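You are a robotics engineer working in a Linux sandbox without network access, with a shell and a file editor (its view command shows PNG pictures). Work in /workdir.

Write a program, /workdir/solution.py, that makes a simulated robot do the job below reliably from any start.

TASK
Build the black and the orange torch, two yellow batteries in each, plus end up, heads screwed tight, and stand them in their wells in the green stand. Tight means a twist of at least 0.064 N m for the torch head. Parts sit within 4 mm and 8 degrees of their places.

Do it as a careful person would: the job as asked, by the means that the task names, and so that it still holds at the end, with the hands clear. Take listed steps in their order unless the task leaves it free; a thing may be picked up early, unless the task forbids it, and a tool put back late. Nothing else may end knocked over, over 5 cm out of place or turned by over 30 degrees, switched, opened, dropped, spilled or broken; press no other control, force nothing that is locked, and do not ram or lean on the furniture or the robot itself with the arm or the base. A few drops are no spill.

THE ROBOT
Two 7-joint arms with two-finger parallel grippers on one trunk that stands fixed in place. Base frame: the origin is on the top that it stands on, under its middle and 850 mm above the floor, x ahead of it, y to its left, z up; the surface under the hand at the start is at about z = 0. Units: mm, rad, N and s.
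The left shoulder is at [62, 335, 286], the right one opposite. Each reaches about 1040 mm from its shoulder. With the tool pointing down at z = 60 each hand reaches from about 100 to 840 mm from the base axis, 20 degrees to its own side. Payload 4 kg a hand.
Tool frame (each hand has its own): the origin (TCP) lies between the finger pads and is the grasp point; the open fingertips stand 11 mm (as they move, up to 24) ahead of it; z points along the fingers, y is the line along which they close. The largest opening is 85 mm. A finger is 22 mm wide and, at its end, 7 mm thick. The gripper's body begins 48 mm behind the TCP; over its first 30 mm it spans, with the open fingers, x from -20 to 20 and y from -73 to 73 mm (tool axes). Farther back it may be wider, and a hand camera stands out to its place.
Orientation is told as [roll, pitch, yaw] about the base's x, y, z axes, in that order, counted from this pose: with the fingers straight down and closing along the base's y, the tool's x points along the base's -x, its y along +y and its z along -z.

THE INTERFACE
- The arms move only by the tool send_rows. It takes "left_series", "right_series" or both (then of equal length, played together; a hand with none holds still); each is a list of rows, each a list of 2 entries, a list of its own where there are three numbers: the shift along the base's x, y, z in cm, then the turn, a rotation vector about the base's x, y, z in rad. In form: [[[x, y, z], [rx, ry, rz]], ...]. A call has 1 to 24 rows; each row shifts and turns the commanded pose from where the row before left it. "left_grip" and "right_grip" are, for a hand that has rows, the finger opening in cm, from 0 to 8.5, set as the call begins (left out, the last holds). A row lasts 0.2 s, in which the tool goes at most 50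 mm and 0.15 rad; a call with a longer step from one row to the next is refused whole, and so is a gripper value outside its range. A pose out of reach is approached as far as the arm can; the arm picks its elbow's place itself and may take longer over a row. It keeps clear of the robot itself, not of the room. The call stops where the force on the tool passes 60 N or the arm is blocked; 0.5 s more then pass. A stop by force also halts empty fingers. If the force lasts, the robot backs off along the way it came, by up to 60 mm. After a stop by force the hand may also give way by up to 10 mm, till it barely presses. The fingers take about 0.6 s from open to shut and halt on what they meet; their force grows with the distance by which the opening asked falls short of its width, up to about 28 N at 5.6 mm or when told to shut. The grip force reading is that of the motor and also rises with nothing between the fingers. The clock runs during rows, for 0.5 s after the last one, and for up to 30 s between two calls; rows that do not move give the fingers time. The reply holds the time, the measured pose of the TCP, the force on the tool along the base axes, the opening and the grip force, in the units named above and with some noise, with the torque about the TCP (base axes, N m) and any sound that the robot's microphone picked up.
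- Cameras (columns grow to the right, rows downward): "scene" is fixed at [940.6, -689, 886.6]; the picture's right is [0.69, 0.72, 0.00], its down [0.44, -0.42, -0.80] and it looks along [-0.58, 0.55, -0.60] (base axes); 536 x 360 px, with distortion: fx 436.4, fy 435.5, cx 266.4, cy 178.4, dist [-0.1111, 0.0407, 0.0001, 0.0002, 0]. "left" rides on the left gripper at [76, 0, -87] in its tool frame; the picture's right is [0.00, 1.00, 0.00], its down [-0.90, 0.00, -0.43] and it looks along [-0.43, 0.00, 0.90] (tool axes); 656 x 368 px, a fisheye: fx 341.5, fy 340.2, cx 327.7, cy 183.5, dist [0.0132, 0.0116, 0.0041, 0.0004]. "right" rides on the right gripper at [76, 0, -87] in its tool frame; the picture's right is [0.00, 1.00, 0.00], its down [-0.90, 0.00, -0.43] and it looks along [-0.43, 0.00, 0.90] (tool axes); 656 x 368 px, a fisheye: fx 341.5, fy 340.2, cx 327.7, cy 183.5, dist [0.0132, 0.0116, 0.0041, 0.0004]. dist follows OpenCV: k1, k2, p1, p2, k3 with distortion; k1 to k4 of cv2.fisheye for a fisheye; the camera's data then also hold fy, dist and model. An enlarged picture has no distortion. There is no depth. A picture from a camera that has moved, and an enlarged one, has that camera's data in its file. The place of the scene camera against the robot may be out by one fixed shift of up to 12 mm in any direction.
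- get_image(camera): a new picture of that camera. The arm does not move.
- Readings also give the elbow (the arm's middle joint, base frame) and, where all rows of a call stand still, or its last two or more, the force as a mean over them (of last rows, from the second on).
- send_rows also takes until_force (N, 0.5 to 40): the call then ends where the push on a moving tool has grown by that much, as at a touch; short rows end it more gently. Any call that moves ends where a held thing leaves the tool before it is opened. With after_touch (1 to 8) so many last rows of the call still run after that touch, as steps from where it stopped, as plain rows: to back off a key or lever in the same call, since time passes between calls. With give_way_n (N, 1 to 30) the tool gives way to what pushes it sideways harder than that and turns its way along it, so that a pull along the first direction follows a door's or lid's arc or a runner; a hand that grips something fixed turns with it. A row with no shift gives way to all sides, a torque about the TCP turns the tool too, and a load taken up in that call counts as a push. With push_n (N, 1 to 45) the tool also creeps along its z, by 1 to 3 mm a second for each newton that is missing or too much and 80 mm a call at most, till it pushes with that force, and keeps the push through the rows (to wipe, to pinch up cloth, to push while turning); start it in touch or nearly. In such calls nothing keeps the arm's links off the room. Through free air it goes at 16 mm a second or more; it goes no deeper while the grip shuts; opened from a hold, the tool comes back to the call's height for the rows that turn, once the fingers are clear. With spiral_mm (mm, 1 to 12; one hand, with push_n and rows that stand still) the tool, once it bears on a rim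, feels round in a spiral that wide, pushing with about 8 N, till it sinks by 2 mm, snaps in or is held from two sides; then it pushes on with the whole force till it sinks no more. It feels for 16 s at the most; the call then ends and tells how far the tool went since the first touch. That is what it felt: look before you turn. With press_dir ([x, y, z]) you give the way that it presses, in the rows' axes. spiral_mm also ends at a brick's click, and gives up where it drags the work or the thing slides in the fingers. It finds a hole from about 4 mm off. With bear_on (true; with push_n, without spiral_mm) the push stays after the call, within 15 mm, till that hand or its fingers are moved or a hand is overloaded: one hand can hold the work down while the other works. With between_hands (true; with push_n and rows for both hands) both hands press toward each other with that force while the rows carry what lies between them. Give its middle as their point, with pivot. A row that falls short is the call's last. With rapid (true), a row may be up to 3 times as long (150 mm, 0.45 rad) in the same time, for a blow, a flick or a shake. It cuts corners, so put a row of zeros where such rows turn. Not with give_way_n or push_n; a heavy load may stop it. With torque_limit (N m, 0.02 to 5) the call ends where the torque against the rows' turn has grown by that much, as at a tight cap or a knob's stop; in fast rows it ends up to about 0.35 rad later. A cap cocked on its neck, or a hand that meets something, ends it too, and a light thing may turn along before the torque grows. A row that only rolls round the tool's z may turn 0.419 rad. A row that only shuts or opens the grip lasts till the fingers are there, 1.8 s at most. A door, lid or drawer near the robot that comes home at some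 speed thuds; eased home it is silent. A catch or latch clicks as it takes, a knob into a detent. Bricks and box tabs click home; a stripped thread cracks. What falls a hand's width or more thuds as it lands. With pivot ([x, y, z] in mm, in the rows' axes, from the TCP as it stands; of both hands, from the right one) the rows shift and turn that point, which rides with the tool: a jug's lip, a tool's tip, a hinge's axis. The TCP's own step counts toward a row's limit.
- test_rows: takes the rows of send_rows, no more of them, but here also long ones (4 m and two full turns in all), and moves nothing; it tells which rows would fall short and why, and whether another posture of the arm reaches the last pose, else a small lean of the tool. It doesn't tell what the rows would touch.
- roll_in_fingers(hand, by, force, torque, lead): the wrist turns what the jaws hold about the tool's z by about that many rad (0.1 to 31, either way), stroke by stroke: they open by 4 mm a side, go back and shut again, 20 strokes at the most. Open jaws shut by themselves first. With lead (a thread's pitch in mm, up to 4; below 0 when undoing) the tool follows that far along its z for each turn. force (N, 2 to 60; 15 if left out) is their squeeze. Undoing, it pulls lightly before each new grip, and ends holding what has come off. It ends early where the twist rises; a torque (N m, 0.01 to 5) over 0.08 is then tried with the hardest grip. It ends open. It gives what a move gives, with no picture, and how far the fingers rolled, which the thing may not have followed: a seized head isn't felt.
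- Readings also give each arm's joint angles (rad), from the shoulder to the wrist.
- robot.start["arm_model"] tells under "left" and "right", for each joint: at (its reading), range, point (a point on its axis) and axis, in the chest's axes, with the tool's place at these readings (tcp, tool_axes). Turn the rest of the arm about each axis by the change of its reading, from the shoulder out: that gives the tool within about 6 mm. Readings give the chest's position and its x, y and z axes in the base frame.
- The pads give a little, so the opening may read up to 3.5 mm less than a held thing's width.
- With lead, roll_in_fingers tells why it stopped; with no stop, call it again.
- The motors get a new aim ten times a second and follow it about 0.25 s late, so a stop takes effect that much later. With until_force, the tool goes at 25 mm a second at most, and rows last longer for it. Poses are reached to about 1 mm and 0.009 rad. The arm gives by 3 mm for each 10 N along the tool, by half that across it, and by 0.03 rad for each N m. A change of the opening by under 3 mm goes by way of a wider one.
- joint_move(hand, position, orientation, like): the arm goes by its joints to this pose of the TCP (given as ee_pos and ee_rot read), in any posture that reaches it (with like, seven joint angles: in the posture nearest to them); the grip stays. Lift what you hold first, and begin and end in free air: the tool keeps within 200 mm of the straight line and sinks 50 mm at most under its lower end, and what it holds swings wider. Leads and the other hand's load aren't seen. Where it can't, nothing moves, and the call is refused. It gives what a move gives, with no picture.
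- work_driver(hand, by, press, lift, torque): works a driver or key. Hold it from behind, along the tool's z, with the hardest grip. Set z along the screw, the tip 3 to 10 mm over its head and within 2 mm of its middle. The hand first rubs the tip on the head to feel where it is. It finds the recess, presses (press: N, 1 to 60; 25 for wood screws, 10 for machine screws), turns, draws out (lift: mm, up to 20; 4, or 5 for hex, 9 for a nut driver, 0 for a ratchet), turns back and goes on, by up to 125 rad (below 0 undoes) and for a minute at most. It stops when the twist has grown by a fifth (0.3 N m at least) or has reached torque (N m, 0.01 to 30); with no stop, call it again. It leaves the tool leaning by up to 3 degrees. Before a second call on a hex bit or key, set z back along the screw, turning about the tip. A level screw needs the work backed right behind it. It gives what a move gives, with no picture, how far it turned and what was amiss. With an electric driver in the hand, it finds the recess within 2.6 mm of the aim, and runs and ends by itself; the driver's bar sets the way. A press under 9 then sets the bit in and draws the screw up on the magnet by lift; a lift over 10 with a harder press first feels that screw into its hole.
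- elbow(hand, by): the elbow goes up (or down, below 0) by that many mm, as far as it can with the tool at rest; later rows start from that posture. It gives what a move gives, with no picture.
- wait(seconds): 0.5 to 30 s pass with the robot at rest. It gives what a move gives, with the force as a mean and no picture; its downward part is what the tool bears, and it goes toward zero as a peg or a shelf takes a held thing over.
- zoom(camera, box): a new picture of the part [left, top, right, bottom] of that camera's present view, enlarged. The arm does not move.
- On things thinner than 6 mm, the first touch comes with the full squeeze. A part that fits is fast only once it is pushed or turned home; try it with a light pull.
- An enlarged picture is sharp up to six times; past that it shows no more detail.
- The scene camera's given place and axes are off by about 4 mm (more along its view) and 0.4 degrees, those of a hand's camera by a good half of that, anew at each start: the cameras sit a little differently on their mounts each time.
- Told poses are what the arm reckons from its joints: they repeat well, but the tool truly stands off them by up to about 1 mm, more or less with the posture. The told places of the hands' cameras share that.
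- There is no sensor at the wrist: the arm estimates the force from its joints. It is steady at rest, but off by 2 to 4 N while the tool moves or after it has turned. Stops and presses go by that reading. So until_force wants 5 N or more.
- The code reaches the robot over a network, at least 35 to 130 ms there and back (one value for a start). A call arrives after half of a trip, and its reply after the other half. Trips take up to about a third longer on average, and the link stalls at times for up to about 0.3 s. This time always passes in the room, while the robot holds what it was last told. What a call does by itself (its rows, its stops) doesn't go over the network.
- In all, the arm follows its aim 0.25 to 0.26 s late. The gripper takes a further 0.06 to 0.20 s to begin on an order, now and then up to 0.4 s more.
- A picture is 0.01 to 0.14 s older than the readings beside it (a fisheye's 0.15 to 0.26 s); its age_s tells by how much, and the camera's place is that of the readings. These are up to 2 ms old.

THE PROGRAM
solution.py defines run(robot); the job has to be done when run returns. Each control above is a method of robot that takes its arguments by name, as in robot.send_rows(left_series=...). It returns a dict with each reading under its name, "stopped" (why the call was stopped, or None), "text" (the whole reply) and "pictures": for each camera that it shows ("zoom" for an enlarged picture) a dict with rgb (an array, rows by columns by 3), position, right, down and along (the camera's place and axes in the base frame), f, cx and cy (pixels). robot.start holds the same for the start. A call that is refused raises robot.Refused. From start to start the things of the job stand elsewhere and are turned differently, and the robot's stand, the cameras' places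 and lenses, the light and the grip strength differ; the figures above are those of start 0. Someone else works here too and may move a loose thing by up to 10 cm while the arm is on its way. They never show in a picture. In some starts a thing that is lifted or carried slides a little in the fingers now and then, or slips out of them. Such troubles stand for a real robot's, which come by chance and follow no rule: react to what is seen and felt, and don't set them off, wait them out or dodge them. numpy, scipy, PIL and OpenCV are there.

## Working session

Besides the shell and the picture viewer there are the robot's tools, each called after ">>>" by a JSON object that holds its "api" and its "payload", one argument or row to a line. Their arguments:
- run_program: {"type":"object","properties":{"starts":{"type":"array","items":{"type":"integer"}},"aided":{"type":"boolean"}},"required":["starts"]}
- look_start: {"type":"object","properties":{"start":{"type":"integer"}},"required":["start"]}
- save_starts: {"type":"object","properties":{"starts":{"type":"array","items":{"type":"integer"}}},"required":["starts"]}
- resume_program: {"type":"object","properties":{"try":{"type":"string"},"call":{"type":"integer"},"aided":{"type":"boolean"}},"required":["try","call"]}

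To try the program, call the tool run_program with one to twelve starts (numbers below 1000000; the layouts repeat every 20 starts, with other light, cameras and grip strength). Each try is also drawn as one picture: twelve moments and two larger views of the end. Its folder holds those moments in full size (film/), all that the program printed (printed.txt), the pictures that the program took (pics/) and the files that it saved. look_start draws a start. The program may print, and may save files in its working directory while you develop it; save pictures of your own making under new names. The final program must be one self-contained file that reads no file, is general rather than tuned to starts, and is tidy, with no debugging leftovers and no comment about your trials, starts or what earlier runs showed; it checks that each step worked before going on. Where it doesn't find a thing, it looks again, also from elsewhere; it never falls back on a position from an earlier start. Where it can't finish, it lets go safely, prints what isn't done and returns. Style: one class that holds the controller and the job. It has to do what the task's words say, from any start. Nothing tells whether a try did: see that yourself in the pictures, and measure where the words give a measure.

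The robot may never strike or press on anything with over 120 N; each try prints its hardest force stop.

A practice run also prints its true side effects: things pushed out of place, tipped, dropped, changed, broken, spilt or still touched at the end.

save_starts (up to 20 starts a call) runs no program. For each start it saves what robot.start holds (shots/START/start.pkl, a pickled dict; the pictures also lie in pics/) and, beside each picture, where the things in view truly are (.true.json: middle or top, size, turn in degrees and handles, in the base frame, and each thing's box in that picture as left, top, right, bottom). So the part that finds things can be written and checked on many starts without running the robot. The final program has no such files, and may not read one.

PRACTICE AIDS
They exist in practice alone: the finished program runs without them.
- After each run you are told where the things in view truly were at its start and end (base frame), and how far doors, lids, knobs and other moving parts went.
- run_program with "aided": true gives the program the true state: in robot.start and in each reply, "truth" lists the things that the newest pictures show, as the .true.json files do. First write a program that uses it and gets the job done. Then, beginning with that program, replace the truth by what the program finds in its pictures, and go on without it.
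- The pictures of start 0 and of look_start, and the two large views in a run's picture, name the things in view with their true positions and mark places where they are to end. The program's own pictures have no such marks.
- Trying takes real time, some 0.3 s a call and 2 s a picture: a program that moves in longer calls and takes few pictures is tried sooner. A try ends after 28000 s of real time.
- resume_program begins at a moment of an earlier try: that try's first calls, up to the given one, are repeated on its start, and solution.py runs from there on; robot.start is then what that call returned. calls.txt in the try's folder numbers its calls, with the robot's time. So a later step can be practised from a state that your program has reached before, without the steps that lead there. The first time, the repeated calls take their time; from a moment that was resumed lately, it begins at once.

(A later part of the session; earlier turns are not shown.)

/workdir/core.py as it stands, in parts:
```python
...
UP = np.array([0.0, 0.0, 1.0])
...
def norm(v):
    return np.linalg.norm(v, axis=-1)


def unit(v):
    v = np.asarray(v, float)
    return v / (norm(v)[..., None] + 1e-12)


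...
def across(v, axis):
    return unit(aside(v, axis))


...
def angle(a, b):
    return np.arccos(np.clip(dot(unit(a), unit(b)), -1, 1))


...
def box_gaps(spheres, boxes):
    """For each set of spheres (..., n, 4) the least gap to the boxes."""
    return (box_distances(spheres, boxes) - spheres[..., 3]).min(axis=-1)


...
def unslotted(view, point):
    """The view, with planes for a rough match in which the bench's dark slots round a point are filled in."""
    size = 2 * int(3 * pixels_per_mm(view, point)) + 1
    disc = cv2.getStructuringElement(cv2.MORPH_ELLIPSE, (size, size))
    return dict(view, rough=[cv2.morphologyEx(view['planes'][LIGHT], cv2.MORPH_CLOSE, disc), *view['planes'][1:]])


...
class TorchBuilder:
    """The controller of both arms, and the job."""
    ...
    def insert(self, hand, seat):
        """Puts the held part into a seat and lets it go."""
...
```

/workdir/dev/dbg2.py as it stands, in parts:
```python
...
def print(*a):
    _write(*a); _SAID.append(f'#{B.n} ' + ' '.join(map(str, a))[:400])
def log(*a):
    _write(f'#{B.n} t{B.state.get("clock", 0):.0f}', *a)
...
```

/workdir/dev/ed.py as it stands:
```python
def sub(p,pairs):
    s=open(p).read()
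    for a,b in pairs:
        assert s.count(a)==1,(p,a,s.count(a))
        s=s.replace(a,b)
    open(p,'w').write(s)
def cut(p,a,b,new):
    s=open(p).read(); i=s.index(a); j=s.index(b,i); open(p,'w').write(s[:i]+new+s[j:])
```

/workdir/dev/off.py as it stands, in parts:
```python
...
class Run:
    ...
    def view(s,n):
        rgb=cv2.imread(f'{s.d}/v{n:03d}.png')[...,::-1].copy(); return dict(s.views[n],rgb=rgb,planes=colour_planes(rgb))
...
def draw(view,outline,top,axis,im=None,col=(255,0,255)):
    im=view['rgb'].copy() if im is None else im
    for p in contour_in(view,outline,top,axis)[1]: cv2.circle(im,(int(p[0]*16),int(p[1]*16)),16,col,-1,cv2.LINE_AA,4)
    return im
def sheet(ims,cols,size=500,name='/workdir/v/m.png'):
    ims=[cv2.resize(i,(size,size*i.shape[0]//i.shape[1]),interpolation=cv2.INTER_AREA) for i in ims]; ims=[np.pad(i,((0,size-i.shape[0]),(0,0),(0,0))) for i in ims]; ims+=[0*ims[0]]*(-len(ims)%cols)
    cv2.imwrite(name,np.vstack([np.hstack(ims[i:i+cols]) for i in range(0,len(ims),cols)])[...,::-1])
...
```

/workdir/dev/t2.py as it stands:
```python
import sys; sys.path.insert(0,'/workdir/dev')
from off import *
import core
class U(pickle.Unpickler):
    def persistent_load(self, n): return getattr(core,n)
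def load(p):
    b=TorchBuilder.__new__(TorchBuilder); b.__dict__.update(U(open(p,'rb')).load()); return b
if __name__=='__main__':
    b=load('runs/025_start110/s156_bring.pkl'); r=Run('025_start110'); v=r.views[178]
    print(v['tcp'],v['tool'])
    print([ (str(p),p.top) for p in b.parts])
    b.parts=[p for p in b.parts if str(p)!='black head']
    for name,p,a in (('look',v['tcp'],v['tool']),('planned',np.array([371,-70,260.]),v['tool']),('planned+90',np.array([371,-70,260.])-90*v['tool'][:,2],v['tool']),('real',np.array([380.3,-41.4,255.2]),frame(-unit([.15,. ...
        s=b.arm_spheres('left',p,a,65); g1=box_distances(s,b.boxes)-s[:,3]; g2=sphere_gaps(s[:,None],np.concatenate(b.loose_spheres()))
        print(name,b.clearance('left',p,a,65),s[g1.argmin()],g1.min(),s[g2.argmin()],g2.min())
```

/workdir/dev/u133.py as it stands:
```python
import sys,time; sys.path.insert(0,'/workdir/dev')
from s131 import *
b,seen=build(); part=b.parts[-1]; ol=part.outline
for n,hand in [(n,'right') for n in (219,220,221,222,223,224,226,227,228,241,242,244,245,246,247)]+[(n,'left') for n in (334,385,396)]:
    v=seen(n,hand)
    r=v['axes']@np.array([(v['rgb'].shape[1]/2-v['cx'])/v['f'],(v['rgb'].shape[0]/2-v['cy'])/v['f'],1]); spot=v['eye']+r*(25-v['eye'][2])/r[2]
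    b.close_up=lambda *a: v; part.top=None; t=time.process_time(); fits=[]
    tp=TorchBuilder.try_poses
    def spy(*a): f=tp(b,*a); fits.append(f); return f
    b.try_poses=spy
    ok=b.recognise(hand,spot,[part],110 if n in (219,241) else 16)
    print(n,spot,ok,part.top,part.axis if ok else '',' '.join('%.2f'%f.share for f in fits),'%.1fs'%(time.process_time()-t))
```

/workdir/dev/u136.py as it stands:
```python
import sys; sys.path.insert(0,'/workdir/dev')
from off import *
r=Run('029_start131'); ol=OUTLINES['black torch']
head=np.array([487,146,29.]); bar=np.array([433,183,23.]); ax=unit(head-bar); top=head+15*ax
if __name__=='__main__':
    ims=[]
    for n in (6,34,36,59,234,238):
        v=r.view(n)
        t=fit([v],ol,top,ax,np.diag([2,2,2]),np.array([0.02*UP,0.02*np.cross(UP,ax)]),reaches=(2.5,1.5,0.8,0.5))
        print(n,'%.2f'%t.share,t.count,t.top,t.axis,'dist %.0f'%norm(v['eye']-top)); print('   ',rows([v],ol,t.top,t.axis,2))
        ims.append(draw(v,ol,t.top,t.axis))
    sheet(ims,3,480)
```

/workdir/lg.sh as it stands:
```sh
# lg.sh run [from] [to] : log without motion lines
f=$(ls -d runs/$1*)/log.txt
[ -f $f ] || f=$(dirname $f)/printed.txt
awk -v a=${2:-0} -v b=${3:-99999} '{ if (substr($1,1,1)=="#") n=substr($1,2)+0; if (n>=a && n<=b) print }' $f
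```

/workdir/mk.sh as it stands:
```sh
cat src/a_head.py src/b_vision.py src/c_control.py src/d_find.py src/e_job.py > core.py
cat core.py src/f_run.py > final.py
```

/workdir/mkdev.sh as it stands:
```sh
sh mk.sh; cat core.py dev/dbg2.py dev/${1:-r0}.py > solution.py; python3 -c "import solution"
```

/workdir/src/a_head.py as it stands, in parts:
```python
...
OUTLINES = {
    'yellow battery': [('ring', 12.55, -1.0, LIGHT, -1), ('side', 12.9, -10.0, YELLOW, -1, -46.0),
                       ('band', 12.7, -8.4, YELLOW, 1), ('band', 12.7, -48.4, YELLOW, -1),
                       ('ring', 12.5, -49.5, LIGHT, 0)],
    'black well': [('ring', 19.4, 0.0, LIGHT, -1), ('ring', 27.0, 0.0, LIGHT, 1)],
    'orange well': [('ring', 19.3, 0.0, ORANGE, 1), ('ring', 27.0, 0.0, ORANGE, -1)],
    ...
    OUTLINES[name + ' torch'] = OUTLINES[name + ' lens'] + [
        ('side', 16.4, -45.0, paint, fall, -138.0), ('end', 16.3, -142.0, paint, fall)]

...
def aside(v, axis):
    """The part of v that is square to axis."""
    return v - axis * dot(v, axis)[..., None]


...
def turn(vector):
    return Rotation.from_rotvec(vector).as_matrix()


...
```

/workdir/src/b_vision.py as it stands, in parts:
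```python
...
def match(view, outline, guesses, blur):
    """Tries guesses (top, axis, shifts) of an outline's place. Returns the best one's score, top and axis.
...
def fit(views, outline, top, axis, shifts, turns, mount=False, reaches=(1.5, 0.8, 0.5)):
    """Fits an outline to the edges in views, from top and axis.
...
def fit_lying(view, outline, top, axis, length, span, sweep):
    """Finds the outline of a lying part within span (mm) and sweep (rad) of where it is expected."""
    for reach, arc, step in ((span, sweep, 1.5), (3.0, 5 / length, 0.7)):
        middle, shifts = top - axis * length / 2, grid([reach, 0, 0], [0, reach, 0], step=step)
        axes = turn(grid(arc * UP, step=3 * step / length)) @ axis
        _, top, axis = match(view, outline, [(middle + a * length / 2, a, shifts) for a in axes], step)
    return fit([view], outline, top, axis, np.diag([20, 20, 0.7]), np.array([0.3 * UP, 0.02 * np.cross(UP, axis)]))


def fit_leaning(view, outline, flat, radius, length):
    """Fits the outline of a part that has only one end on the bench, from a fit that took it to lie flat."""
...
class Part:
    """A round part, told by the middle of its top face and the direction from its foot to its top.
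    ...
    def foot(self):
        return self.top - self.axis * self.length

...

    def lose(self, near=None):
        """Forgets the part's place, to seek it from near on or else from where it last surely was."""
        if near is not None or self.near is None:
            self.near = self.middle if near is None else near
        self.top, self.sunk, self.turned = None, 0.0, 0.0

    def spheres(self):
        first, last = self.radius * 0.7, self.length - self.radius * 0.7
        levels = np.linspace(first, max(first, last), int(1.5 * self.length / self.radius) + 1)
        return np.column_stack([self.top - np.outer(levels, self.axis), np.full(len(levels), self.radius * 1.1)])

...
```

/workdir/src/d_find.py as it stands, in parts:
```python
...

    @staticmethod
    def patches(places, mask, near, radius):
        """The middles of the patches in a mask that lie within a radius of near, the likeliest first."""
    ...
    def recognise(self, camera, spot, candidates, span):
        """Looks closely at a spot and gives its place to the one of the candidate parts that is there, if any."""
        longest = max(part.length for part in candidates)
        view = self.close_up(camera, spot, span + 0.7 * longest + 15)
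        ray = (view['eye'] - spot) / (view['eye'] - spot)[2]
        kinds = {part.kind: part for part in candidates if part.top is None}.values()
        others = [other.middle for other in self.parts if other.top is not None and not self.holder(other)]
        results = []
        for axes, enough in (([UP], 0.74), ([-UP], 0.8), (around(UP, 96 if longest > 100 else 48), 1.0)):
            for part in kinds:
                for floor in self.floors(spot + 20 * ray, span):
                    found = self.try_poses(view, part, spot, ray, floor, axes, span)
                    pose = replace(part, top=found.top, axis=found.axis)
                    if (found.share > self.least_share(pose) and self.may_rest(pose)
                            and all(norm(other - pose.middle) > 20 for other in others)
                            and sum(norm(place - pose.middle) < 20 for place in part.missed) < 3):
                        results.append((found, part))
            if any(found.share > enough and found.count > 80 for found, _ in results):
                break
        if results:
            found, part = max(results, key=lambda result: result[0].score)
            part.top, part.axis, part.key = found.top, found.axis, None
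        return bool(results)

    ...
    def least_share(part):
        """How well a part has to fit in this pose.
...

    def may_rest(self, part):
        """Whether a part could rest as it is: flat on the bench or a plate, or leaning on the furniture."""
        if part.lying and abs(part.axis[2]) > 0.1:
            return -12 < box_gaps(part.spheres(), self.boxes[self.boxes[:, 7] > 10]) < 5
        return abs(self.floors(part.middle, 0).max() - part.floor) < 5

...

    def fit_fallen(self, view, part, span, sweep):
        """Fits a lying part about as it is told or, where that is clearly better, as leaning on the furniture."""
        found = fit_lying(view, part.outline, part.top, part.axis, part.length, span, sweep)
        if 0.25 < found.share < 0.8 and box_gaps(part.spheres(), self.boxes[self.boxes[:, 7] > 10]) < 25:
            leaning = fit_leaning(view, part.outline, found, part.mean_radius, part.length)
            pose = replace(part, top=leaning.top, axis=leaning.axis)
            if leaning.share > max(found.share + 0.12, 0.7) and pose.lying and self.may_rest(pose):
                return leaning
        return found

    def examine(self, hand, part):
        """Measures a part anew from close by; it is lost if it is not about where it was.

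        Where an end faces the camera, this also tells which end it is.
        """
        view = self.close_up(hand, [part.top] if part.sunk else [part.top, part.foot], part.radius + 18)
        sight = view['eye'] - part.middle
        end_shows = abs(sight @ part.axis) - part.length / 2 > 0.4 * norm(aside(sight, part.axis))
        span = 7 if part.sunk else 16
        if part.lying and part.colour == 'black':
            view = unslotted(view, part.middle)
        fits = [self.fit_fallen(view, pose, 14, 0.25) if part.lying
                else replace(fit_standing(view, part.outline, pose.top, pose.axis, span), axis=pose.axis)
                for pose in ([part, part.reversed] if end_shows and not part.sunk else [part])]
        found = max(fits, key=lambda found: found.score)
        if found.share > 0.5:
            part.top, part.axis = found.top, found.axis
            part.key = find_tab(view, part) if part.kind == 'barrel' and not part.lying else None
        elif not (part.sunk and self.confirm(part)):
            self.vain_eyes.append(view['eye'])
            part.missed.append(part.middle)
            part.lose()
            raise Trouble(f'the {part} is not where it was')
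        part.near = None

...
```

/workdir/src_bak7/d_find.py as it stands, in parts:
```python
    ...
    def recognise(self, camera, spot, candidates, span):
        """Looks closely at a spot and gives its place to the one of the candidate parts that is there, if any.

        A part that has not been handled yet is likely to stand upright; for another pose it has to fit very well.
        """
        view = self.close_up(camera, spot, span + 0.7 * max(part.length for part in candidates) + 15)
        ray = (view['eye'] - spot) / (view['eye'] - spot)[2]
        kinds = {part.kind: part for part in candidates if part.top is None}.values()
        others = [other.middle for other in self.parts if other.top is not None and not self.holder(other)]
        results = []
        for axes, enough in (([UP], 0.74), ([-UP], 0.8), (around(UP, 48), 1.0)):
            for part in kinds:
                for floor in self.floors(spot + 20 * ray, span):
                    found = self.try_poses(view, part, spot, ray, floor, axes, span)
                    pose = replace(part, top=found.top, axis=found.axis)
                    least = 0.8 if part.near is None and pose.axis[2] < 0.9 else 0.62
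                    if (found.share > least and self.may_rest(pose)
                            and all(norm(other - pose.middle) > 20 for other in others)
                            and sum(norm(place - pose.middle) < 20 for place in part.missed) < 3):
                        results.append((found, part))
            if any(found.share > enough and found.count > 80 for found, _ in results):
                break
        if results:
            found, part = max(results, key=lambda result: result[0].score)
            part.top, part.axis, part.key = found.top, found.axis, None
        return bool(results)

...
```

View /workdir/v/m.png

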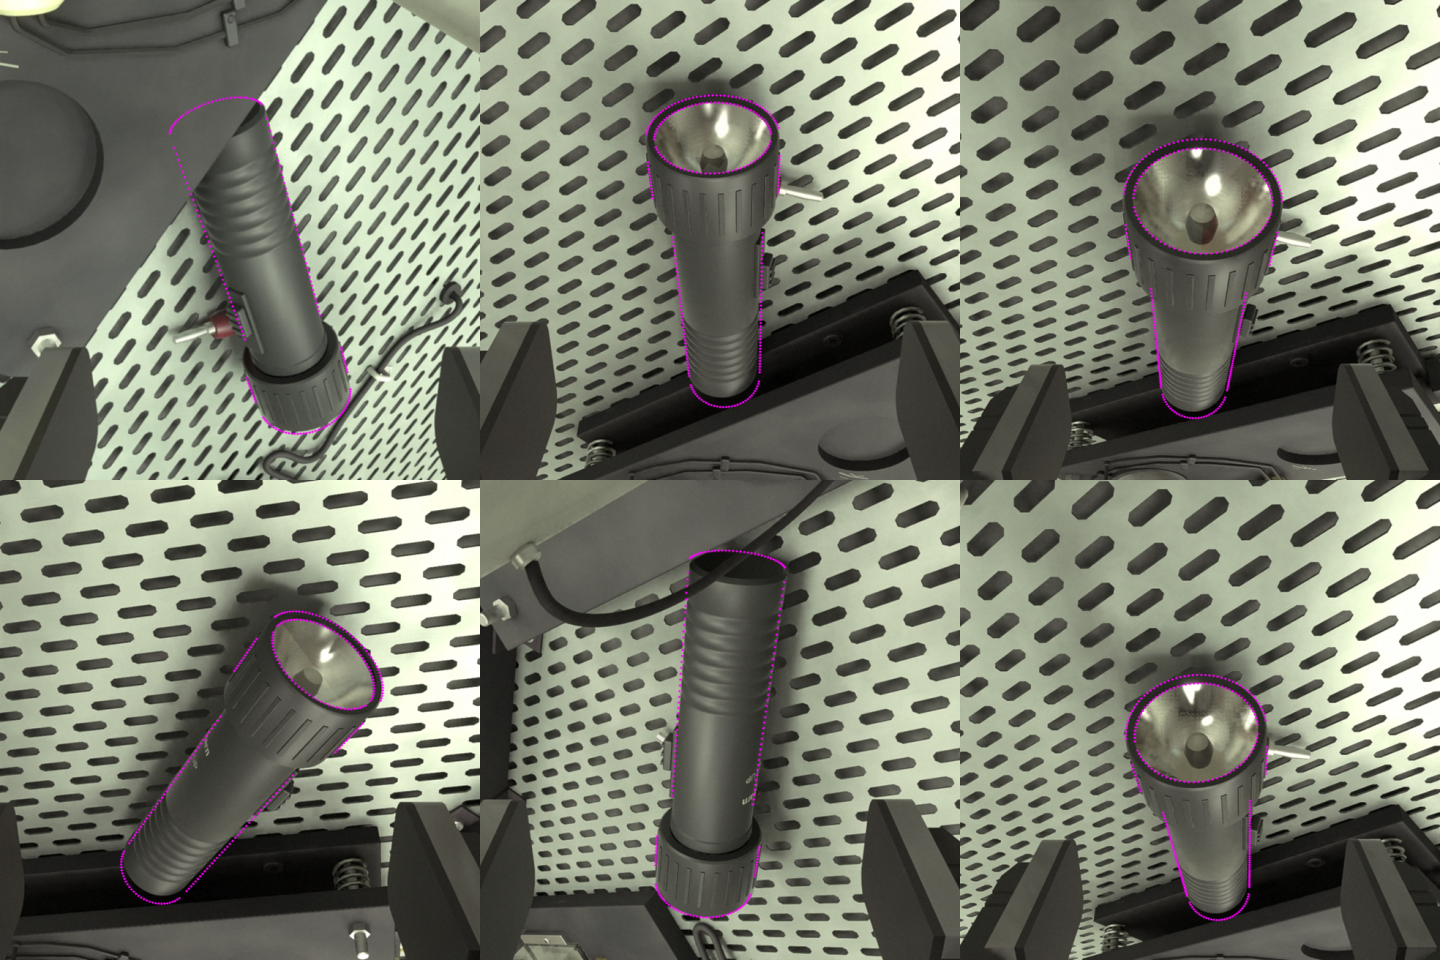

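```bash
cd /workdir && cat > /tmp/e.py <<'EOF'
import sys; sys.path.insert(0,'/workdir/dev')
from ed import *
sub('src/b_vision.py',[('''    def lose(self, near=None):
''','''    def propped(self, rise):
        """This lying part with one end on its floor and the other that much off it: the top, or below 0 the foot."""
        axis = unit(across(self.axis, UP) + rise / self.length * UP)
        middle = self.middle * [1, 1, 0] + (self.floor + self.mean_radius + abs(rise) / 2) * UP
        return replace(self, top=middle + axis * self.length / 2, axis=axis)

    def lose(self, near=None):
'''),
("""    return fit([view], outline, top, axis, np.diag([20, 20, 0.7]), np.array([0.3 * UP, 0.02 * np.cross(UP, axis)]))
""","""    return fit([view], outline, top, axis, np.diag([20, 20, 0.7]), np.array([0.3 * UP, 0.02 * np.cross(UP, axis)]))
""")])
cut('src/d_find.py',"    def fit_fallen(","    def examine(",'''    def fit_fallen(self, view, part, span, sweep):
        """Fits a lying part about as it is told or, where that is clearly better, with one end on something."""
        def lying(pose):
            return fit_lying(view, part.outline, pose.top, pose.axis, part.length, span, sweep)

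        def may_be(other):
            pose = replace(part, top=other.top, axis=other.axis)
            return other.share > max(found.share + 0.07, 0.6) and pose.lying and self.may_rest(pose)

        found = lying(part)
        if not 0.2 < found.share < 0.8:
            return found
        others = [lying(part.propped(rise)) for rise in (-12, -6, 6, 12)]
        if box_gaps(part.spheres(), self.boxes[self.boxes[:, 7] > 10]) < 25:
            leaning = fit_leaning(view, part.outline, found, part.mean_radius, part.length)
            others += [leaning] * int(leaning.share > max(found.share + 0.12, 0.7))
        return max(filter(may_be, others), key=lambda other: other.score, default=found)

''')
cut('src/d_find.py',"    @staticmethod\n    def least_share(","    def may_rest(","")
sub('src/d_find.py',[("""                    if (found.share > self.least_share(pose) and self.may_rest(pose)
""","""                    least = 0.8 if part.near is None and pose.axis[2] < 0.9 else 0.62
                    if (found.share > least and self.may_rest(pose)
"""),
('''that is there, if any."""
''','''that is there, if any.

        A part that has not been handled yet is likely to stand upright; for another pose it has to fit very well.
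        """
'''),
('''        """Whether a part could rest as it is: flat on the bench or a plate, or leaning on the furniture."""
        if part.lying and abs(part.axis[2]) > 0.1:
''','''        """Whether a part could rest as it is: about flat on the bench or a plate, or leaning on the furniture."""
        if part.lying and abs(part.axis[2]) * part.length > 17:
''')])
EOF
python3 /tmp/e.py && sh mk.sh && cat > dev/u137.py <<'EOF'
import sys,re,time; sys.path.insert(0,'/workdir/dev')
from u136 import *
from t2 import load
b=load('dev/s131.pkl')
for line in open('runs/029_start131/log.txt'):
    m=re.match(r'#(\d+) t\d+ +examine \w+ <black torch \[(.*?)\] \[(.*?)\]>',line)
    if not m: continue
    n=int(m[1])+1; t0,a0=(np.array(x.split(),float) for x in (m[2],m[3]))
    if norm((t0-71*a0-top+71*ax)[:2])>60 and n>260: continue
    v=r.view(n); s=''
    for mode in 'rough','raw':
        part=Part('black','torch',t0,unit(a0),near=UP); b.close_up=lambda *a: v; fits=[]
        ff=TorchBuilder.fit_fallen
        def spy(view,*a):
            if mode=='raw': view={k:x for k,x in view.items() if k!='rough'}
            f=ff(b,view,*a); fits.append(f); return f
        b.fit_fallen=spy; t=time.process_time()
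        try: b.examine('right',part); ok=part.top-top
        except Trouble: ok='lost'
        s+=f' | {mode} {ok} '+' '.join('%.2f'%f.share for f in fits)
    print(n,t0,s,'%.1fs'%(time.process_time()-t))
EOF
python3 dev/u137.py; python3 dev/u133.py
```

```text
6 [506.55 134.29  18.65]  | rough [ 20.29  -6.17 -11.84] 0.50 0.20 | raw [ 20.18  -6.41 -11.79] 0.50 0.31 4.5s
34 [376.3  219.74  18.85]  | rough [ 0.45 -2.32  0.83] 0.44 0.76 | raw [ 0.47 -2.34  0.87] 0.37 0.76 4.2s
36 [495.5  139.28  18.52]  | rough lost 0.44 0.30 | raw lost 0.45 0.36 4.4s
47 [ 76.1  571.89  18.95]  | rough lost 0.25 0.29 | raw lost 0.31 0.29 1.4s
59 [507.72 143.72  18.83]  | rough lost 0.31 0.40 | raw [-4.8  -2.96 -5.37] 0.63 0.37 4.2s
71 [382.01  79.66  18.61]  | rough lost 0.19 0.24 | raw lost 0.32 0.39 4.0s
131 [189.35  48.88  18.86]  | rough lost 0.30 0.18 | raw lost 0.28 0.23 4.2s
179 [234.52  59.43   0.  ]  | rough lost  | raw lost  0.1s
229 [511.34 456.26  18.89]  | rough lost 0.23 0.40 | raw lost 0.23 0.41 1.5s
234 [499.25 109.45  19.12]  | rough [ 3.51 -1.09 -0.77] 0.72 0.42 | raw [ 11.98 -14.72 -11.1 ] 0.59 0.44 4.4s
238 [511.63 122.6   19.21]  | rough lost 0.30 0.29 | raw lost 0.28 0.40 4.6s
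250 [ 73.45 578.09  18.66]  | rough lost 0.26 0.26 | raw lost 0.28 0.29 1.5s
410 [533.4  165.47  19.25]  | rough lost 0.29 0.45 | raw lost 0.30 0.41 4.1s
615 [396.83 213.78  19.06]  | rough lost 0.33 0.28 | raw lost 0.41 0.26 3.9s
219 [461.45 176.09  25.  ] False None  0.29 0.27 0.33 0.24 0.57 0.41 13.5s
220 [375.36 206.92  25.  ] True [507.21 134.93  18.69] [ 0.83 -0.56  0.02] 0.27 0.25 0.28 0.23 0.63 0.46 8.8s
221 [474.4  125.21  25.  ] True [507.02 134.56  18.6 ] [ 0.83 -0.56  0.01] 0.34 0.33 0.64 4.4s
222 [409.46 190.28  25.  ] True [507.23 134.54  18.6 ] [ 0.83 -0.56  0.02] 0.30 0.34 0.66 4.6s
223 [545.42 628.43  25.  ] True [554.04 716.02  18.94] [-0.15  0.99  0.01] 0.26 0.34 0.71 5.5s
224 [537.21 659.02  25.  ] False None  0.30 0.35 0.55 5.3s
226 [436.85 147.34  25.  ] False None  0.37 0.45 0.49 4.6s
227 [474.14 158.47  25.  ] True [506.98 134.55  18.57] [ 0.83 -0.56  0.01] 0.37 0.45 0.65 4.3s
228 [506.88 131.97  25.  ] True [501.86 137.06  32.48] [ 0.8  -0.56  0.19] 0.33 0.39 0.83 4.5s
241 [363.45 296.59  25.  ] False None  0.27 0.21 0.25 0.24 0.56 0.34 12.7s
242 [448.49 177.09  25.  ] False None  0.34 0.25 0.58 4.4s
244 [523.97 135.84  25.  ] False None  0.23 0.24 0.24 2.0s
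245 [414.44 205.32  25.  ] False None  0.34 0.27 0.55 4.4s
246 [484.71 156.55  25.  ] False None  0.29 0.29 0.55 4.3s
247 [ 78.26 631.34  25.  ] False None  0.28 0.46 0.50 2.2s
334 [ 43.24 271.56  25.  ] False None  0.20 0.35 0.25 2.1s
385 [  8.22 181.23  25.  ] False None  0.28 0.35 0.46 5.0s
396 [-155.56  108.27   25.  ] True [-129.78   96.71   19.11] [ 1. -0.  0.] 0.35 0.36 0.68 2.0s
```

```bash
cd /workdir && cat > dev/u138.py <<'EOF'
import sys,re,time; sys.path.insert(0,'/workdir/dev')
from u136 import *
ims=[]
for n,t0,a0 in ((36,[495.5,139.28,18.52],[.84,-.54,0]),(59,[507.72,143.72,18.83],[.83,-.56,0]),(238,[502.8,136.5,29.6],[.82,-.56,.1])):
    part=Part('black','torch',np.array(t0),unit(a0)); v=r.view(n); u=unslotted(v,part.middle)
    for name,w in (('raw',v),('rough',u)):
        for rise in (6,12):
            p=part.propped(rise); f=fit_lying(w,ol,p.top,p.axis,142,14,.25); print(n,name,rise,'%.2f'%f.share,f.top,f.axis,p.top)
    im=cv2.normalize(u['rough'][0],None,0,255,cv2.NORM_MINMAX).astype(np.uint8); ims.append(draw(u,ol,f.top,f.axis,cv2.merge([im]*3)))
sheet(ims,3,420)
EOF
python3 dev/u138.py
```

```text
36 raw 6 0.34 [488.85 140.72  24.7 ] [ 0.93 -0.36  0.04] [495.45 139.31  24.9 ]
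36 raw 12 0.47 [497.06 135.84  30.39] [ 0.73 -0.67  0.08] [495.29 139.42  30.88]
36 rough 6 0.39 [492.8  141.04  25.04] [ 0.94 -0.34  0.03] [495.45 139.31  24.9 ]
36 rough 12 0.48 [498.91 139.2   30.77] [ 0.91 -0.4   0.11] [495.29 139.42  30.88]
59 raw 6 0.53 [493.39 132.81  24.9 ] [ 0.77 -0.64  0.06] [507.67 143.76  24.9 ]
59 raw 12 0.48 [497.47 133.74  30.94] [ 0.78 -0.63  0.09] [507.51 143.86  30.88]
59 rough 6 0.52 [493.31 132.61  24.83] [ 0.76 -0.65  0.06] [507.67 143.76  24.9 ]
59 rough 12 0.49 [497.24 133.46  30.89] [ 0.77 -0.63  0.09] [507.51 143.86  30.88]
238 raw 6 0.51 [493.59 138.04  25.39] [ 0.76 -0.65  0.03] [503.04 136.33  24.9 ]
238 raw 12 0.45 [498.42 138.33  30.51] [ 0.92 -0.38  0.11] [502.89 136.44  30.88]
238 rough 6 0.34 [492.38 141.45  25.41] [ 0.77 -0.64  0.03] [503.04 136.33  24.9 ]
238 rough 12 0.41 [498.43 138.3   30.48] [ 0.91 -0.39  0.11] [502.89 136.44  30.88]
```

View /workdir/v/m.png

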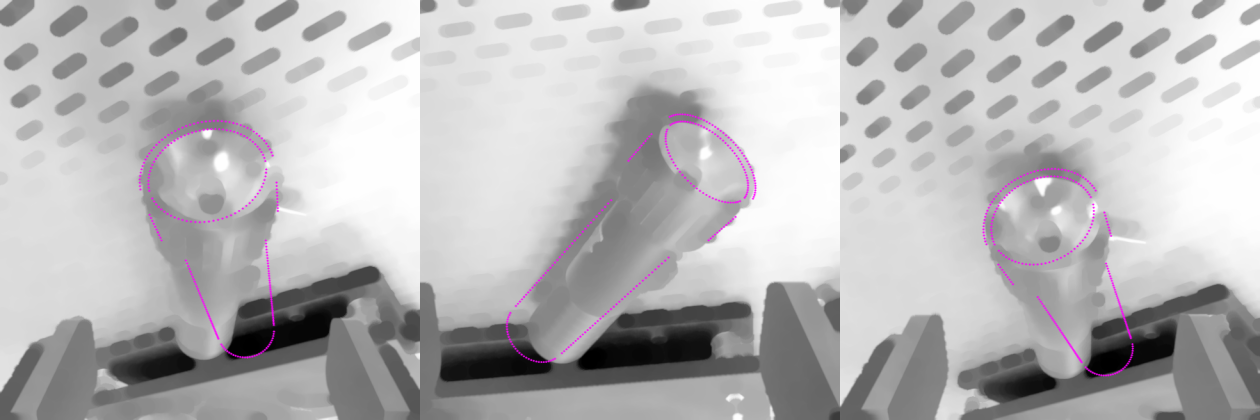

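```bash
cd /workdir && cat > dev/u139.py <<'EOF'
import sys,re,time; sys.path.insert(0,'/workdir/dev')
from u136 import *
from multiprocessing import Pool
cases=((6,[506.55,134.29,18.65],[.83,-.56,0]),(34,[493,137,18.85],[.81,-.58,0]),(36,[495.5,139.28,18.52],[.84,-.54,0]),(59,[507.72,143.72,18.83],[.83,-.56,0]),(234,[505,128,19],[.8,-.6,0]),(238,[502.8,136.5,29.6],[.82,-.56,.1]),(615,[505,132,19],[.82,-.56,0]),(410,[505,132,19],[.82,-.56,0]))
un=[row[:4]+(0,)+row[5:] if row[2]<-40 else row for row in ol]
def job(a):
    mode,(n,t0,a0)=a
    part=Part('black','torch',np.array(t0,float),unit(a0)); v=r.view(n); L=v['planes'][0]; o=un if 'uns' in mode else ol
    if 'close' in mode: L=unslotted(v,part.middle)['rough'][0]
    if 'clip' in mode: L=np.maximum(L,np.percentile(v['planes'][0],85)+0.5*np.log(float(mode.split('clip')[1][:3])))
    w=dict(v,rough=[L,*v['planes'][1:]])
    f=max((fit_lying(w,o,p.top,p.axis,142,14,.25) for p in map(part.propped,(0,6,12))),key=lambda f:f.score)
    return '%.2f%s'%(f.share,'+' if angle(f.axis*[1,1,0],ax*[1,1,0])<.04 and norm(f.top-top)<9 else '-')
if __name__=='__main__':
    with Pool(4) as p:
        for mode in ('raw','close','clip.45','clip.35','close clip.45','close clip.35','uns','close uns','close clip.45 uns','clip.45 uns'):
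            print('%-18s'%mode,*p.map(job,[(mode,c) for c in cases]))
EOF
OMP_NUM_THREADS=1 python3 dev/u139.py
```

```text
raw                0.53+ 0.76+ 0.47- 0.53- 0.64+ 0.51- 0.60+ 0.62+
close              0.53+ 0.76+ 0.48- 0.52- 0.64+ 0.41- 0.54- 0.55-
clip.45            0.53+ 0.75+ 0.50- 0.51- 0.70+ 0.51- 0.55- 0.56-
clip.35            0.53+ 0.76+ 0.50- 0.51- 0.67+ 0.51- 0.58+ 0.61+
close clip.45      0.53+ 0.70+ 0.51- 0.51- 0.70+ 0.62- 0.57- 0.54-
close clip.35      0.53+ 0.70+ 0.53- 0.31- 0.64+ 0.49- 0.59+ 0.61+
uns                0.56- 0.80+ 0.92+ 0.96+ 0.72- 0.93+ 0.98+ 0.97+
close uns          0.55+ 0.81+ 0.92+ 0.96+ 0.73- 0.93+ 0.97+ 0.96+
close clip.45 uns  0.55+ 0.80+ 0.91+ 0.57- 0.76+ 0.74+ 0.77+ 0.64+
clip.45 uns        0.53- 0.64- 0.83+ 0.58- 0.76+ 0.75+ 0.77+ 0.59-
```

```bash
cd /workdir && cat > dev/u140.py <<'EOF'
import sys; sys.path.insert(0,'/workdir/dev')
from off import *
ol=OUTLINES['black torch']; un=[row[:4]+(0,)+row[5:] if row[2]<-40 else row for row in ol]
rng=np.random.default_rng(0)
for k in range(116,128):
    r=Run(f'026_start{k}')
    for n,name,top,axis,share,_ in r.fits:
        if name!='black torch': continue
        v=r.view(n); closing=v['tool'][:,1]; side=np.cross(closing,axis); s=''
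        for o in ol,un:
            e=[]
            for _ in range(4):
                a0=turn(closing*rng.normal()*.015+side*rng.normal()*.005)@axis; t0=top+side*rng.normal()*.6+axis*rng.normal()*1.5
                f=fit([v],o,t0,a0,np.array([side,.5*closing,4*a0]),np.array([.03*closing,.01*side]),reaches=(3.0,1.5,0.8,0.5))
                e.append((f.share,norm(aside(f.top-142*f.axis-top+142*axis,axis))))
            s+=' | share %.2f foot off %.1f max %.1f'%(np.mean(e,0)[0],np.mean(e,0)[1],np.max(e,0)[1])
        print(k,n,'%.2f'%share,s)
EOF
OMP_NUM_THREADS=1 python3 dev/u140.py
python3 - <<'EOF'
import sys; sys.path.insert(0,'/workdir/dev')
from ed import *
sub('/workdir/src/a_head.py',[("('side', 16.4, -45.0, paint, fall, -138.0), ('end', 16.3, -142.0, paint, fall)]","('side', 16.4, -45.0, paint, border, -138.0), ('end', 16.3, -142.0, paint, border)]")])
EOF
sh mk.sh; (OMP_NUM_THREADS=1 python3 dev/u137.py > /tmp/a.txt &) ; OMP_NUM_THREADS=1 python3 dev/u133.py; sleep 20; cat /tmp/a.txt
```

```text
116 181 0.89  | share 0.88 foot off 0.1 max 0.1 | share 0.90 foot off 0.1 max 0.1
117 168 0.86  | share 0.85 foot off 0.1 max 0.1 | share 0.89 foot off 0.1 max 0.1
118 174 0.70  | share 0.70 foot off 0.1 max 0.2 | share 0.87 foot off 0.1 max 0.2
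119 171 0.70  | share 0.72 foot off 0.1 max 0.1 | share 0.86 foot off 0.1 max 0.1
119 171 0.69  | share 0.68 foot off 5.2 max 6.5 | share 0.61 foot off 3.9 max 4.1
120 186 0.85  | share 0.85 foot off 0.1 max 0.1 | share 0.92 foot off 0.1 max 0.1
121 164 0.89  | share 0.88 foot off 0.0 max 0.1 | share 0.92 foot off 0.0 max 0.1
122 188 0.79  | share 0.80 foot off 0.1 max 0.1 | share 0.87 foot off 0.2 max 0.2
123 158 0.75  | share 0.75 foot off 0.0 max 0.0 | share 0.82 foot off 0.1 max 0.1
124 175 0.73  | share 0.68 foot off 0.3 max 0.7 | share 0.90 foot off 0.1 max 0.2
125 172 0.81  | share 0.81 foot off 0.0 max 0.0 | share 0.83 foot off 0.7 max 2.4
126 173 0.82  | share 0.83 foot off 0.0 max 0.0 | share 0.89 foot off 0.1 max 0.2
127 165 0.89  | share 0.86 foot off 0.1 max 0.1 | share 0.91 foot off 0.1 max 0.1
219 [461.45 176.09  25.  ] False None  0.31 0.26 0.36 0.35 0.59 0.45 12.6s
220 [375.36 206.92  25.  ] True [503.51 136.67  25.34] [ 0.83 -0.56  0.05] 0.32 0.24 0.35 0.34 0.71 0.54 7.9s
221 [474.4  125.21  25.  ] True [507.22 134.39  18.44] [ 0.83 -0.56  0.01] 0.32 0.37 0.66 4.3s
222 [409.46 190.28  25.  ] True [507.3 134.5  18.5] [ 0.83 -0.56  0.01] 0.30 0.46 0.69 4.3s
223 [545.42 628.43  25.  ] True [540.96 682.39  30.92] [-0.22  0.97  0.08] 0.35 0.40 0.65 5.4s
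224 [537.21 659.02  25.  ] False None  0.30 0.36 0.58 4.9s
226 [436.85 147.34  25.  ] False None  0.38 0.37 0.51 4.3s
227 [474.14 158.47  25.  ] True [503.67 136.61  25.29] [ 0.83 -0.56  0.05] 0.44 0.54 0.76 4.3s
228 [506.88 131.97  25.  ] True [504.2  136.44  24.86] [ 0.83 -0.56  0.06] 0.43 0.48 0.85 3.9s
241 [363.45 296.59  25.  ] False None  0.21 0.28 0.29 0.31 0.43 0.39 12.4s
242 [448.49 177.09  25.  ] False None  0.37 0.45 0.62 3.9s
244 [523.97 135.84  25.  ] False None  0.21 0.33 0.41 1.8s
245 [414.44 205.32  25.  ] True [379.21 218.09  19.05] [-0.82  0.57 -0.01] 0.38 0.44 0.68 3.6s
246 [484.71 156.55  25.  ] False None  0.28 0.38 0.60 3.8s
247 [ 78.26 631.34  25.  ] False None  0.50 0.54 0.48 2.0s
334 [ 43.24 271.56  25.  ] False None  0.24 0.41 0.21 2.1s
385 [  8.22 181.23  25.  ] True [16.48 63.67 19.15] [-0.06 -1.   -0.01] 0.32 0.44 0.63 5.2s
396 [-155.56  108.27   25.  ] True [-129.72   96.68   19.04] [ 1.   -0.01  0.  ] 0.35 0.43 0.68 2.0s
6 [506.55 134.29  18.65]  | rough [ 15.61  -6.5  -11.58] 0.50 0.31 | raw [ 25.04  -8.07 -11.65] 0.63 0.32 4.5s
34 [376.3  219.74  18.85]  | rough [ 0.07 -2.26  0.39] 0.48 0.81 | raw [ 0.35 -2.46  0.9 ] 0.51 0.79 4.0s
36 [495.5  139.28  18.52]  | rough [-0.79 -0.69  1.39] 0.92 0.33 | raw [-0.79 -0.69  1.39] 0.92 0.35 4.4s
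47 [ 76.1  571.89  18.95]  | rough lost 0.34 0.40 | raw lost 0.35 0.30 1.4s
59 [507.72 143.72  18.83]  | rough [-1.75 -2.59  0.04] 0.96 0.47 | raw [-1.75 -2.58  0.05] 0.96 0.64 4.2s
71 [382.01  79.66  18.61]  | rough lost 0.33 0.36 | raw lost 0.29 0.40 3.9s
131 [189.35  48.88  18.86]  | rough lost 0.36 0.25 | raw lost 0.34 0.25 4.1s
179 [234.52  59.43   0.  ]  | rough lost  | raw lost  0.1s
229 [511.34 456.26  18.89]  | rough lost 0.22 0.43 | raw lost 0.30 0.40 1.3s
234 [499.25 109.45  19.12]  | rough [  9.9  -13.38 -11.11] 0.71 0.46 | raw [  9.7  -13.58 -11.1 ] 0.72 0.40 4.0s
238 [511.63 122.6   19.21]  | rough [-1.76 -1.09  0.7 ] 0.93 0.32 | raw [-1.74 -1.11  0.7 ] 0.93 0.36 4.8s
250 [ 73.45 578.09  18.66]  | rough lost 0.32 0.29 | raw lost 0.34 0.36 1.5s
410 [533.4  165.47  19.25]  | rough [-102.03   74.09   -9.63] 0.41 0.50 | raw lost 0.39 0.33 4.2s
615 [396.83 213.78  19.06]  | rough lost 0.45 0.42 | raw lost 0.44 0.35 4.1s
```

```bash
cd /workdir && diff -r src_bak7 src | grep -c '^[<>]' && sh mkdev.sh r3 && tail -15 solution.py | head -4
```

```text
77
    pickle.dump((B.views, B.truths, FITS), open('views.pkl', 'wb'))
    log('END cpu', round(_time.process_time()))
    _print('\n'.join(x[:90] if len(_SAID) > 4 and 'Traceback' not in x else x for x in (_SAID if len(_SAID) < 9 else _SAID[:5] + _SAID[-3:])))
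def run(robot):
```

>>> {"api": "resume_program", "payload": {
  "try": "027_start131",
  "call": 185
}}

```text
start 131: the program ran to its end; ended at 422 s after 72 calls; force stops 0; side effects: none; picture: runs/030_start131/film.png
truly, at the start (base frame, mm): torch barrel middle [338.0, 270.0, 162.0], turned -81.0 degrees; long life battery middle [326.0, -116.0, 25.0], turned 35.0 degrees; long life battery middle [83.0, -102.0, 25.0], turned -178.0 degrees; torch barrel middle [205.0, 28.0, 61.0], turned 143.0 degrees; long life battery middle [210.0, 198.0, 25.0], turned -113.0 degrees; long life battery middle [208.0, 114.0, 25.0], turned 5.0 degrees; torch head middle [323.0, 177.0, 51.0], turned -90.0 degrees; torch head middle [214.0, -84.0, 15.0], turned -60.0 degrees; black torch switch middle [320.0, 265.0, 181.0], slid to -0.0 (shut 0.0, open 7.0); optical fibre middle [372.0, 274.0, 97.0]; optical fibre middle [309.0, 309.0, 106.0]; optical fibre middle [350.0, 48.0, 60.0]; sprung fixture plate middle [324.0, 245.0, 57.0], slid to -0.0 (shut 0.0, open 4.0); orange torch switch middle [216.0, 43.0, 79.0], slid to 0.0 (shut 0.0, open 7.0); torch head middle [500.0, -308.0, 135.0], turned -82.0 degrees; torch bulb middle [565.0, -43.0, 40.0], turned 160.0 degrees
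truly, at the end (base frame, mm): torch barrel middle [396.0, -183.0, 67.0], turned 141.0 degrees; long life battery middle [326.0, -116.0, 25.0], turned 35.0 degrees; long life battery middle [83.0, -102.0, 25.0], turned -178.0 degrees; torch barrel middle [205.0, 28.0, 61.0], turned 143.0 degrees; torch head middle [396.0, -183.0, 133.0], turned 104.0 degrees; torch head middle [214.0, -84.0, 15.0], turned -60.0 degrees; black torch switch middle [408.0, -168.0, 85.0], slid to -0.0 (shut 0.0, open 7.0); torch head middle [500.0, -308.0, 135.0], turned -82.0 degrees; blue torch switch middle [481.0, -310.0, 87.0], slid to 0.0 (shut 0.0, open 7.0); optical fibre middle [439.0, -48.0, 56.0]; torch middle [499.0, -308.0, 69.0], turned -82.0 degrees; alkaline battery middle [297.0, -246.0, 29.0], turned -40.0 degrees; torch head middle [500.0, -373.0, 135.0], turned -102.0 degrees; red torch switch middle [481.0, -369.0, 87.0], slid to 0.0 (shut 0.0, open 7.0); zinc carbon battery middle [297.0, -303.0, 29.0], turned -15.0 degrees; rechargeable battery middle [245.0, -244.0, 29.0], turned -90.0 degrees
truly, parts that move: black torch switch slides from 0 (shut) to 7 (open) mm: -0 at the start, -0 to -0 on the way, -0 at the end; sprung fixture plate slides from 0 (shut) to 4 (open) mm: -0 at the start, -0 to -0 on the way, -0 at the end; orange torch switch slides from 0 (shut) to 7 (open) mm: 0 at the start, 0 to 0 on the way, 0 at the end; blue torch switch slides from 0 (shut) to 7 (open) mm: 0 at the start, 0 to 0 on the way, 0 at the end; red torch switch slides from 0 (shut) to 7 (open) mm: 0 at the start, 0 to 0 on the way, 0 at the end; tester contact slider slides from 0 (shut) to 30 (open) mm: 30 at the start, 30 to 30 on the way, 30 at the end; battery test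 button slides from 0 (shut) to 3 (open) mm: -0 at the start, -0 to -0 on the way, -0 at the end; green torch switch slides from 0 (shut) to 7 (open) mm: 0 at the start, 0 to 0 on the way, 0 at the end
#72 ok
```

```bash
cd /workdir && sh lg.sh 030_start131 0 75 | grep -v "send \|join \|>>" | cut -c1-140 | grep -v "share 0\.[0-4]" | head -50; cat mockall.sh; (time sh mockall.sh) 2>&1 | tail -25 | cut -c1-160
```

```text
#0 t279 stand black
#0 t279  bring <black torch None [0. 0. 1.]> <seat black well [ 394.84 -182.92   39.99]> .
#0 t279   pick <black torch None [0. 0. 1.]> <seat black well [ 394.84 -182.92   39.99]>
#0 t279    search [<black torch None [0. 0. 1.]>]
#1 t279     recognise right [345. 262.  45.] [<black torch None [0. 0. 1.]>] 110
#2 t279       fit black torch top [505.24 135.62  18.82] axis [ 0.84 -0.55 -0.05] share 0.56 n 176
#2 t279      = False
#2 t279     recognise right [400. 206.  25.] [<black torch None [0. 0. 1.]>] 16
#3 t279       fit black torch top [506.82 134.05  18.52] axis [ 0.82 -0.56  0.01] share 0.61 n 175
#3 t279       fit black torch top [505.92 134.59  18.73] axis [ 0.83 -0.56 -0.08] share 0.62 n 173
#3 t279       fit black torch top [507.3  133.67  18.69] axis [ 0.83 -0.56 -0.03] share 0.64 n 174
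#3 t279       fit black torch top [503.16 136.48  25.11] axis [ 0.83 -0.56  0.05] share 0.65 n 176
#3 t279       fit black torch top [500.72 137.54  30.63] axis [ 0.82 -0.56  0.1 ] share 0.72 n 177
#3 t279       fit black torch top [507.78 133.3   18.71] axis [ 0.82 -0.56 -0.01] share 0.60 n 173
#3 t279      = True
#3 t279    examine_end <black torch [500.72 137.54  30.63] [ 0.82 -0.56  0.1 ]>
#5 t297     examine right <black torch [500.72 137.54  30.63] [ 0.82 -0.56  0.1 ]>
#6 t297       fit black torch top [499.43 136.88  30.82] axis [ 0.82 -0.56  0.1 ] share 0.59 n 179
#6 t297       fit black torch top [518.35 131.77  19.28] axis [ 0.86 -0.51 -0.03] share 0.55 n 174
#6 t297       fit black torch top [498.91 137.26  31.  ] axis [ 0.83 -0.55  0.09] share 0.56 n 179
#6 t297       fit black torch top [503.66 135.64  28.62] axis [ 0.82 -0.56  0.1 ] share 0.55 n 179
#6 t297      key None
#6 t297    plan_grasp <black torch [499.43 136.88  30.82] [ 0.82 -0.56  0.1 ]> <seat black well [ 394.84 -182.92   39.99]>
#6 t297     = <grasp left [499.86 136.59  30.87] z[-0.52  0.35 -0.78] x[ 0.64 -0.44 -0.63] o62.6 True>
#13 t318    examine left <black torch [499.43 136.88  30.82] [ 0.82 -0.56  0.1 ]>
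#14 t318       fit black torch top [499.1  136.89  30.79] axis [ 0.82 -0.56  0.1 ] share 0.91 n 265
#14 t318       fit black torch top [402.25 203.14  18.16] axis [-0.8   0.55 -0.23] share 0.53 n 111
#14 t318     key None
#14 t318    plan_grasp <black torch [499.1  136.89  30.79] [ 0.83 -0.56  0.11]> <seat black well [ 394.84 -182.92   39.99]>
#14 t318     = <grasp left [499.52 136.6   30.84] z[-0.52  0.35 -0.78] x[ 0.65 -0.43 -0.63] o62.6 True>
#20 t327    take left <black torch [499.1  136.89  30.79] [ 0.83 -0.56  0.11]> <black torch [499.1  136.89  30.79] [ 0.83 -0.56  0.11]>
#21 t329     = True
#22 t330    gauge left
#23 t330       fit black torch top [497.61 135.27  66.66] axis [ 0.82 -0.56  0.1 ] share 0.90 n 205
#23 t330     = True
#23 t330     hold <black torch [-1.74  1.03  0.18] [ 0.71 -0.   -0.7 ]> None
#23 t330   insert left <seat black well [ 394.84 -182.92   39.99]>
#26 t338    gauge left
#27 t338       fit black torch top [ 297.96 -155.55  221.41] axis [ 0.01 -0.    1.  ] share 0.86 n 201
#27 t338     = True
#27 t338     hold <black torch [-1.84  1.19 -1.44] [ 0.72 -0.   -0.7 ]> None
#28 t338       fit black well top [ 393.15 -186.55   40.03] axis [-0.  0.  1.] share 0.98 n 220
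#32 t342    lower left <seat black well [ 393.16 -186.55   39.99]> 35.50
#33 t347     = 35.33
#35 t349   sits <black torch [499.1  136.89  30.79] [ 0.83 -0.56  0.11]> <seat black well [ 393.16 -186.55   39.99]> 34.00
#35 t349    confirm <black torch [ 393.16 -186.55  147.99] [0. 0. 1.]>
#44 t361     = False
#44 t361    = False
#44 t361   pick <black torch None [0. 0. 1.]> <seat black well [ 393.16 -186.55   39.99]>
#44 t361    search [<black torch None [0. 0. 1.]>]
export OMP_NUM_THREADS=1 OPENBLAS_NUM_THREADS=1; (python3 dev/mock.py 0 1 2 3 4 5 6 7 8 9 > /tmp/m1.txt 2>&1 & python3 dev/mock.py 10 11 12 13 14 15 16 17 18 19 > /tmp/m2.txt 2>&1; wait); cat /tmp/m1.txt /tmp/m2.txt | grep -v "^Both" | uniq -c | cut -c1-220
      1 0 (0, 0) sim 425 calls 196 cpu 5 10 ybat:l-0 ybat:l15 bhea:l-165 bhea:r-0 btor:r15 obar:r15 ybat:r15 ybat:l-0 ohea:l-0 otor:l-15
      1 1 (50, -100) sim 417 calls 192 cpu 5 10 ybat:l15 ybat:l-0 bhea:l-165 bhea:r-0 btor:r-0 obar:r-0 ybat:r15 ybat:l-0 ohea:l-0 otor:r-0
      1 2 (50, -150) sim 421 calls 194 cpu 5 10 ybat:l-0 ybat:l-0 bhea:l-165 bhea:r0 btor:r-0 obar:r-0 ybat:r15 ybat:l-15 ohea:l-0 otor:r-0
      1 3 (0, 0) sim 405 calls 186 cpu 4 10 ybat:l15 ybat:l15 bhea:l-165 bhea:r-0 btor:r15 obar:r-15 ybat:r15 ybat:r30 ohea:r15 otor:r15
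      1 4 (50, -50) sim 407 calls 188 cpu 4 10 ybat:l15 ybat:l-0 bhea:l-165 bhea:r0 btor:r15 obar:r15 ybat:r15 ybat:r15 ohea:r15 otor:r-15
      1 5 (0, 0) sim 414 calls 190 cpu 5 10 ybat:l15 ybat:l-0 bhea:l-165 bhea:r0 btor:r15 obar:l-0 ybat:l-0 ybat:l-15 ohea:l15 otor:l15
      1 6 (0, 0) sim 410 calls 189 cpu 4 10 ybat:l-0 ybat:l-0 bhea:l-165 bhea:r0 btor:r15 obar:r-15 ybat:r15 ybat:r30 ohea:r15 otor:r15
      1 7 (50, -100) sim 398 calls 185 cpu 4 10 ybat:l15 ybat:l-0 bhea:l-165 bhea:r-0 btor:r-0 obar:r45 ybat:r15 ybat:r15 ohea:r15 otor:r-0
      1 8 (0, 0) sim 408 calls 189 cpu 5 10 ybat:r-15 ybat:r-15 bhea:r-165 bhea:l0 btor:l-0 obar:l-0 ybat:l15 ybat:l15 ohea:l-0 otor:l-15
      1 9 (0, 100) sim 414 calls 191 cpu 5 10 ybat:l15 ybat:l-0 bhea:r-165 bhea:l0 btor:l-0 obar:l-0 ybat:l30 ybat:l-0 ohea:l15 otor:l-0
      1 10 (50, 50) sim 421 calls 194 cpu 5 10 ybat:l-0 ybat:r15 bhea:r-165 bhea:l0 btor:l0 obar:l-0 ybat:l15 ybat:l-0 ohea:l-0 otor:l15
      1 11 (0, 0) sim 408 calls 188 cpu 4 10 ybat:l15 ybat:l15 bhea:l-165 bhea:r0 btor:r15 obar:r15 ybat:r-15 ybat:r15 ohea:r15 otor:r15
      1 12 (50, -50) sim 428 calls 196 cpu 5 10 ybat:l-0 ybat:l15 bhea:l-165 bhea:r0 btor:r15 obar:r15 ybat:r15 ybat:l-0 ohea:l-0 otor:l30
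      1 13 (50, -50) sim 422 calls 196 cpu 4 10 ybat:r15 ybat:r15 bhea:r-165 bhea:l-0 btor:l-15 obar:l-0 ybat:l-0 ybat:l-0 ohea:l-0 otor:l30
      1 14 (0, -50) sim 407 calls 189 cpu 5 10 ybat:l15 ybat:l-0 bhea:l-165 bhea:r0 btor:r-0 obar:r-15 ybat:l-0 ybat:l-0 ohea:l-0 otor:l-15
      1 15 (50, 0) sim 401 calls 186 cpu 5 10 ybat:l-0 ybat:l-0 bhea:r-165 bhea:l0 btor:l0 obar:l-0 ybat:l-0 ybat:l15 ohea:l-0 otor:l-15
      1 16 (50, -100) sim 419 calls 192 cpu 5 10 ybat:l-0 ybat:l-0 bhea:l-165 bhea:r-0 btor:r0 obar:r15 ybat:r15 ybat:l-0 ohea:l-0 otor:r-0
      1 17 (50, -100) sim 410 calls 188 cpu 5 10 ybat:l15 ybat:l-0 bhea:l-165 bhea:r0 btor:r0 obar:r-0 ybat:r15 ybat:r15 ohea:l-0 otor:r-0
      1 18 (50, -50) sim 415 calls 193 cpu 5 10 ybat:l-0 ybat:l-0 bhea:l-165 bhea:r0 btor:r15 obar:r-15 ybat:r15 ybat:l-0 ohea:l-0 otor:l30
      1 19 (0, 0) sim 410 calls 188 cpu 4 10 ybat:l-0 ybat:l-0 bhea:l-165 bhea:r-0 btor:r15 obar:r30 ybat:r15 ybat:r30 ohea:r15 otor:r15

real	0m48.159s
user	1m23.735s
sys	0m11.206s
```

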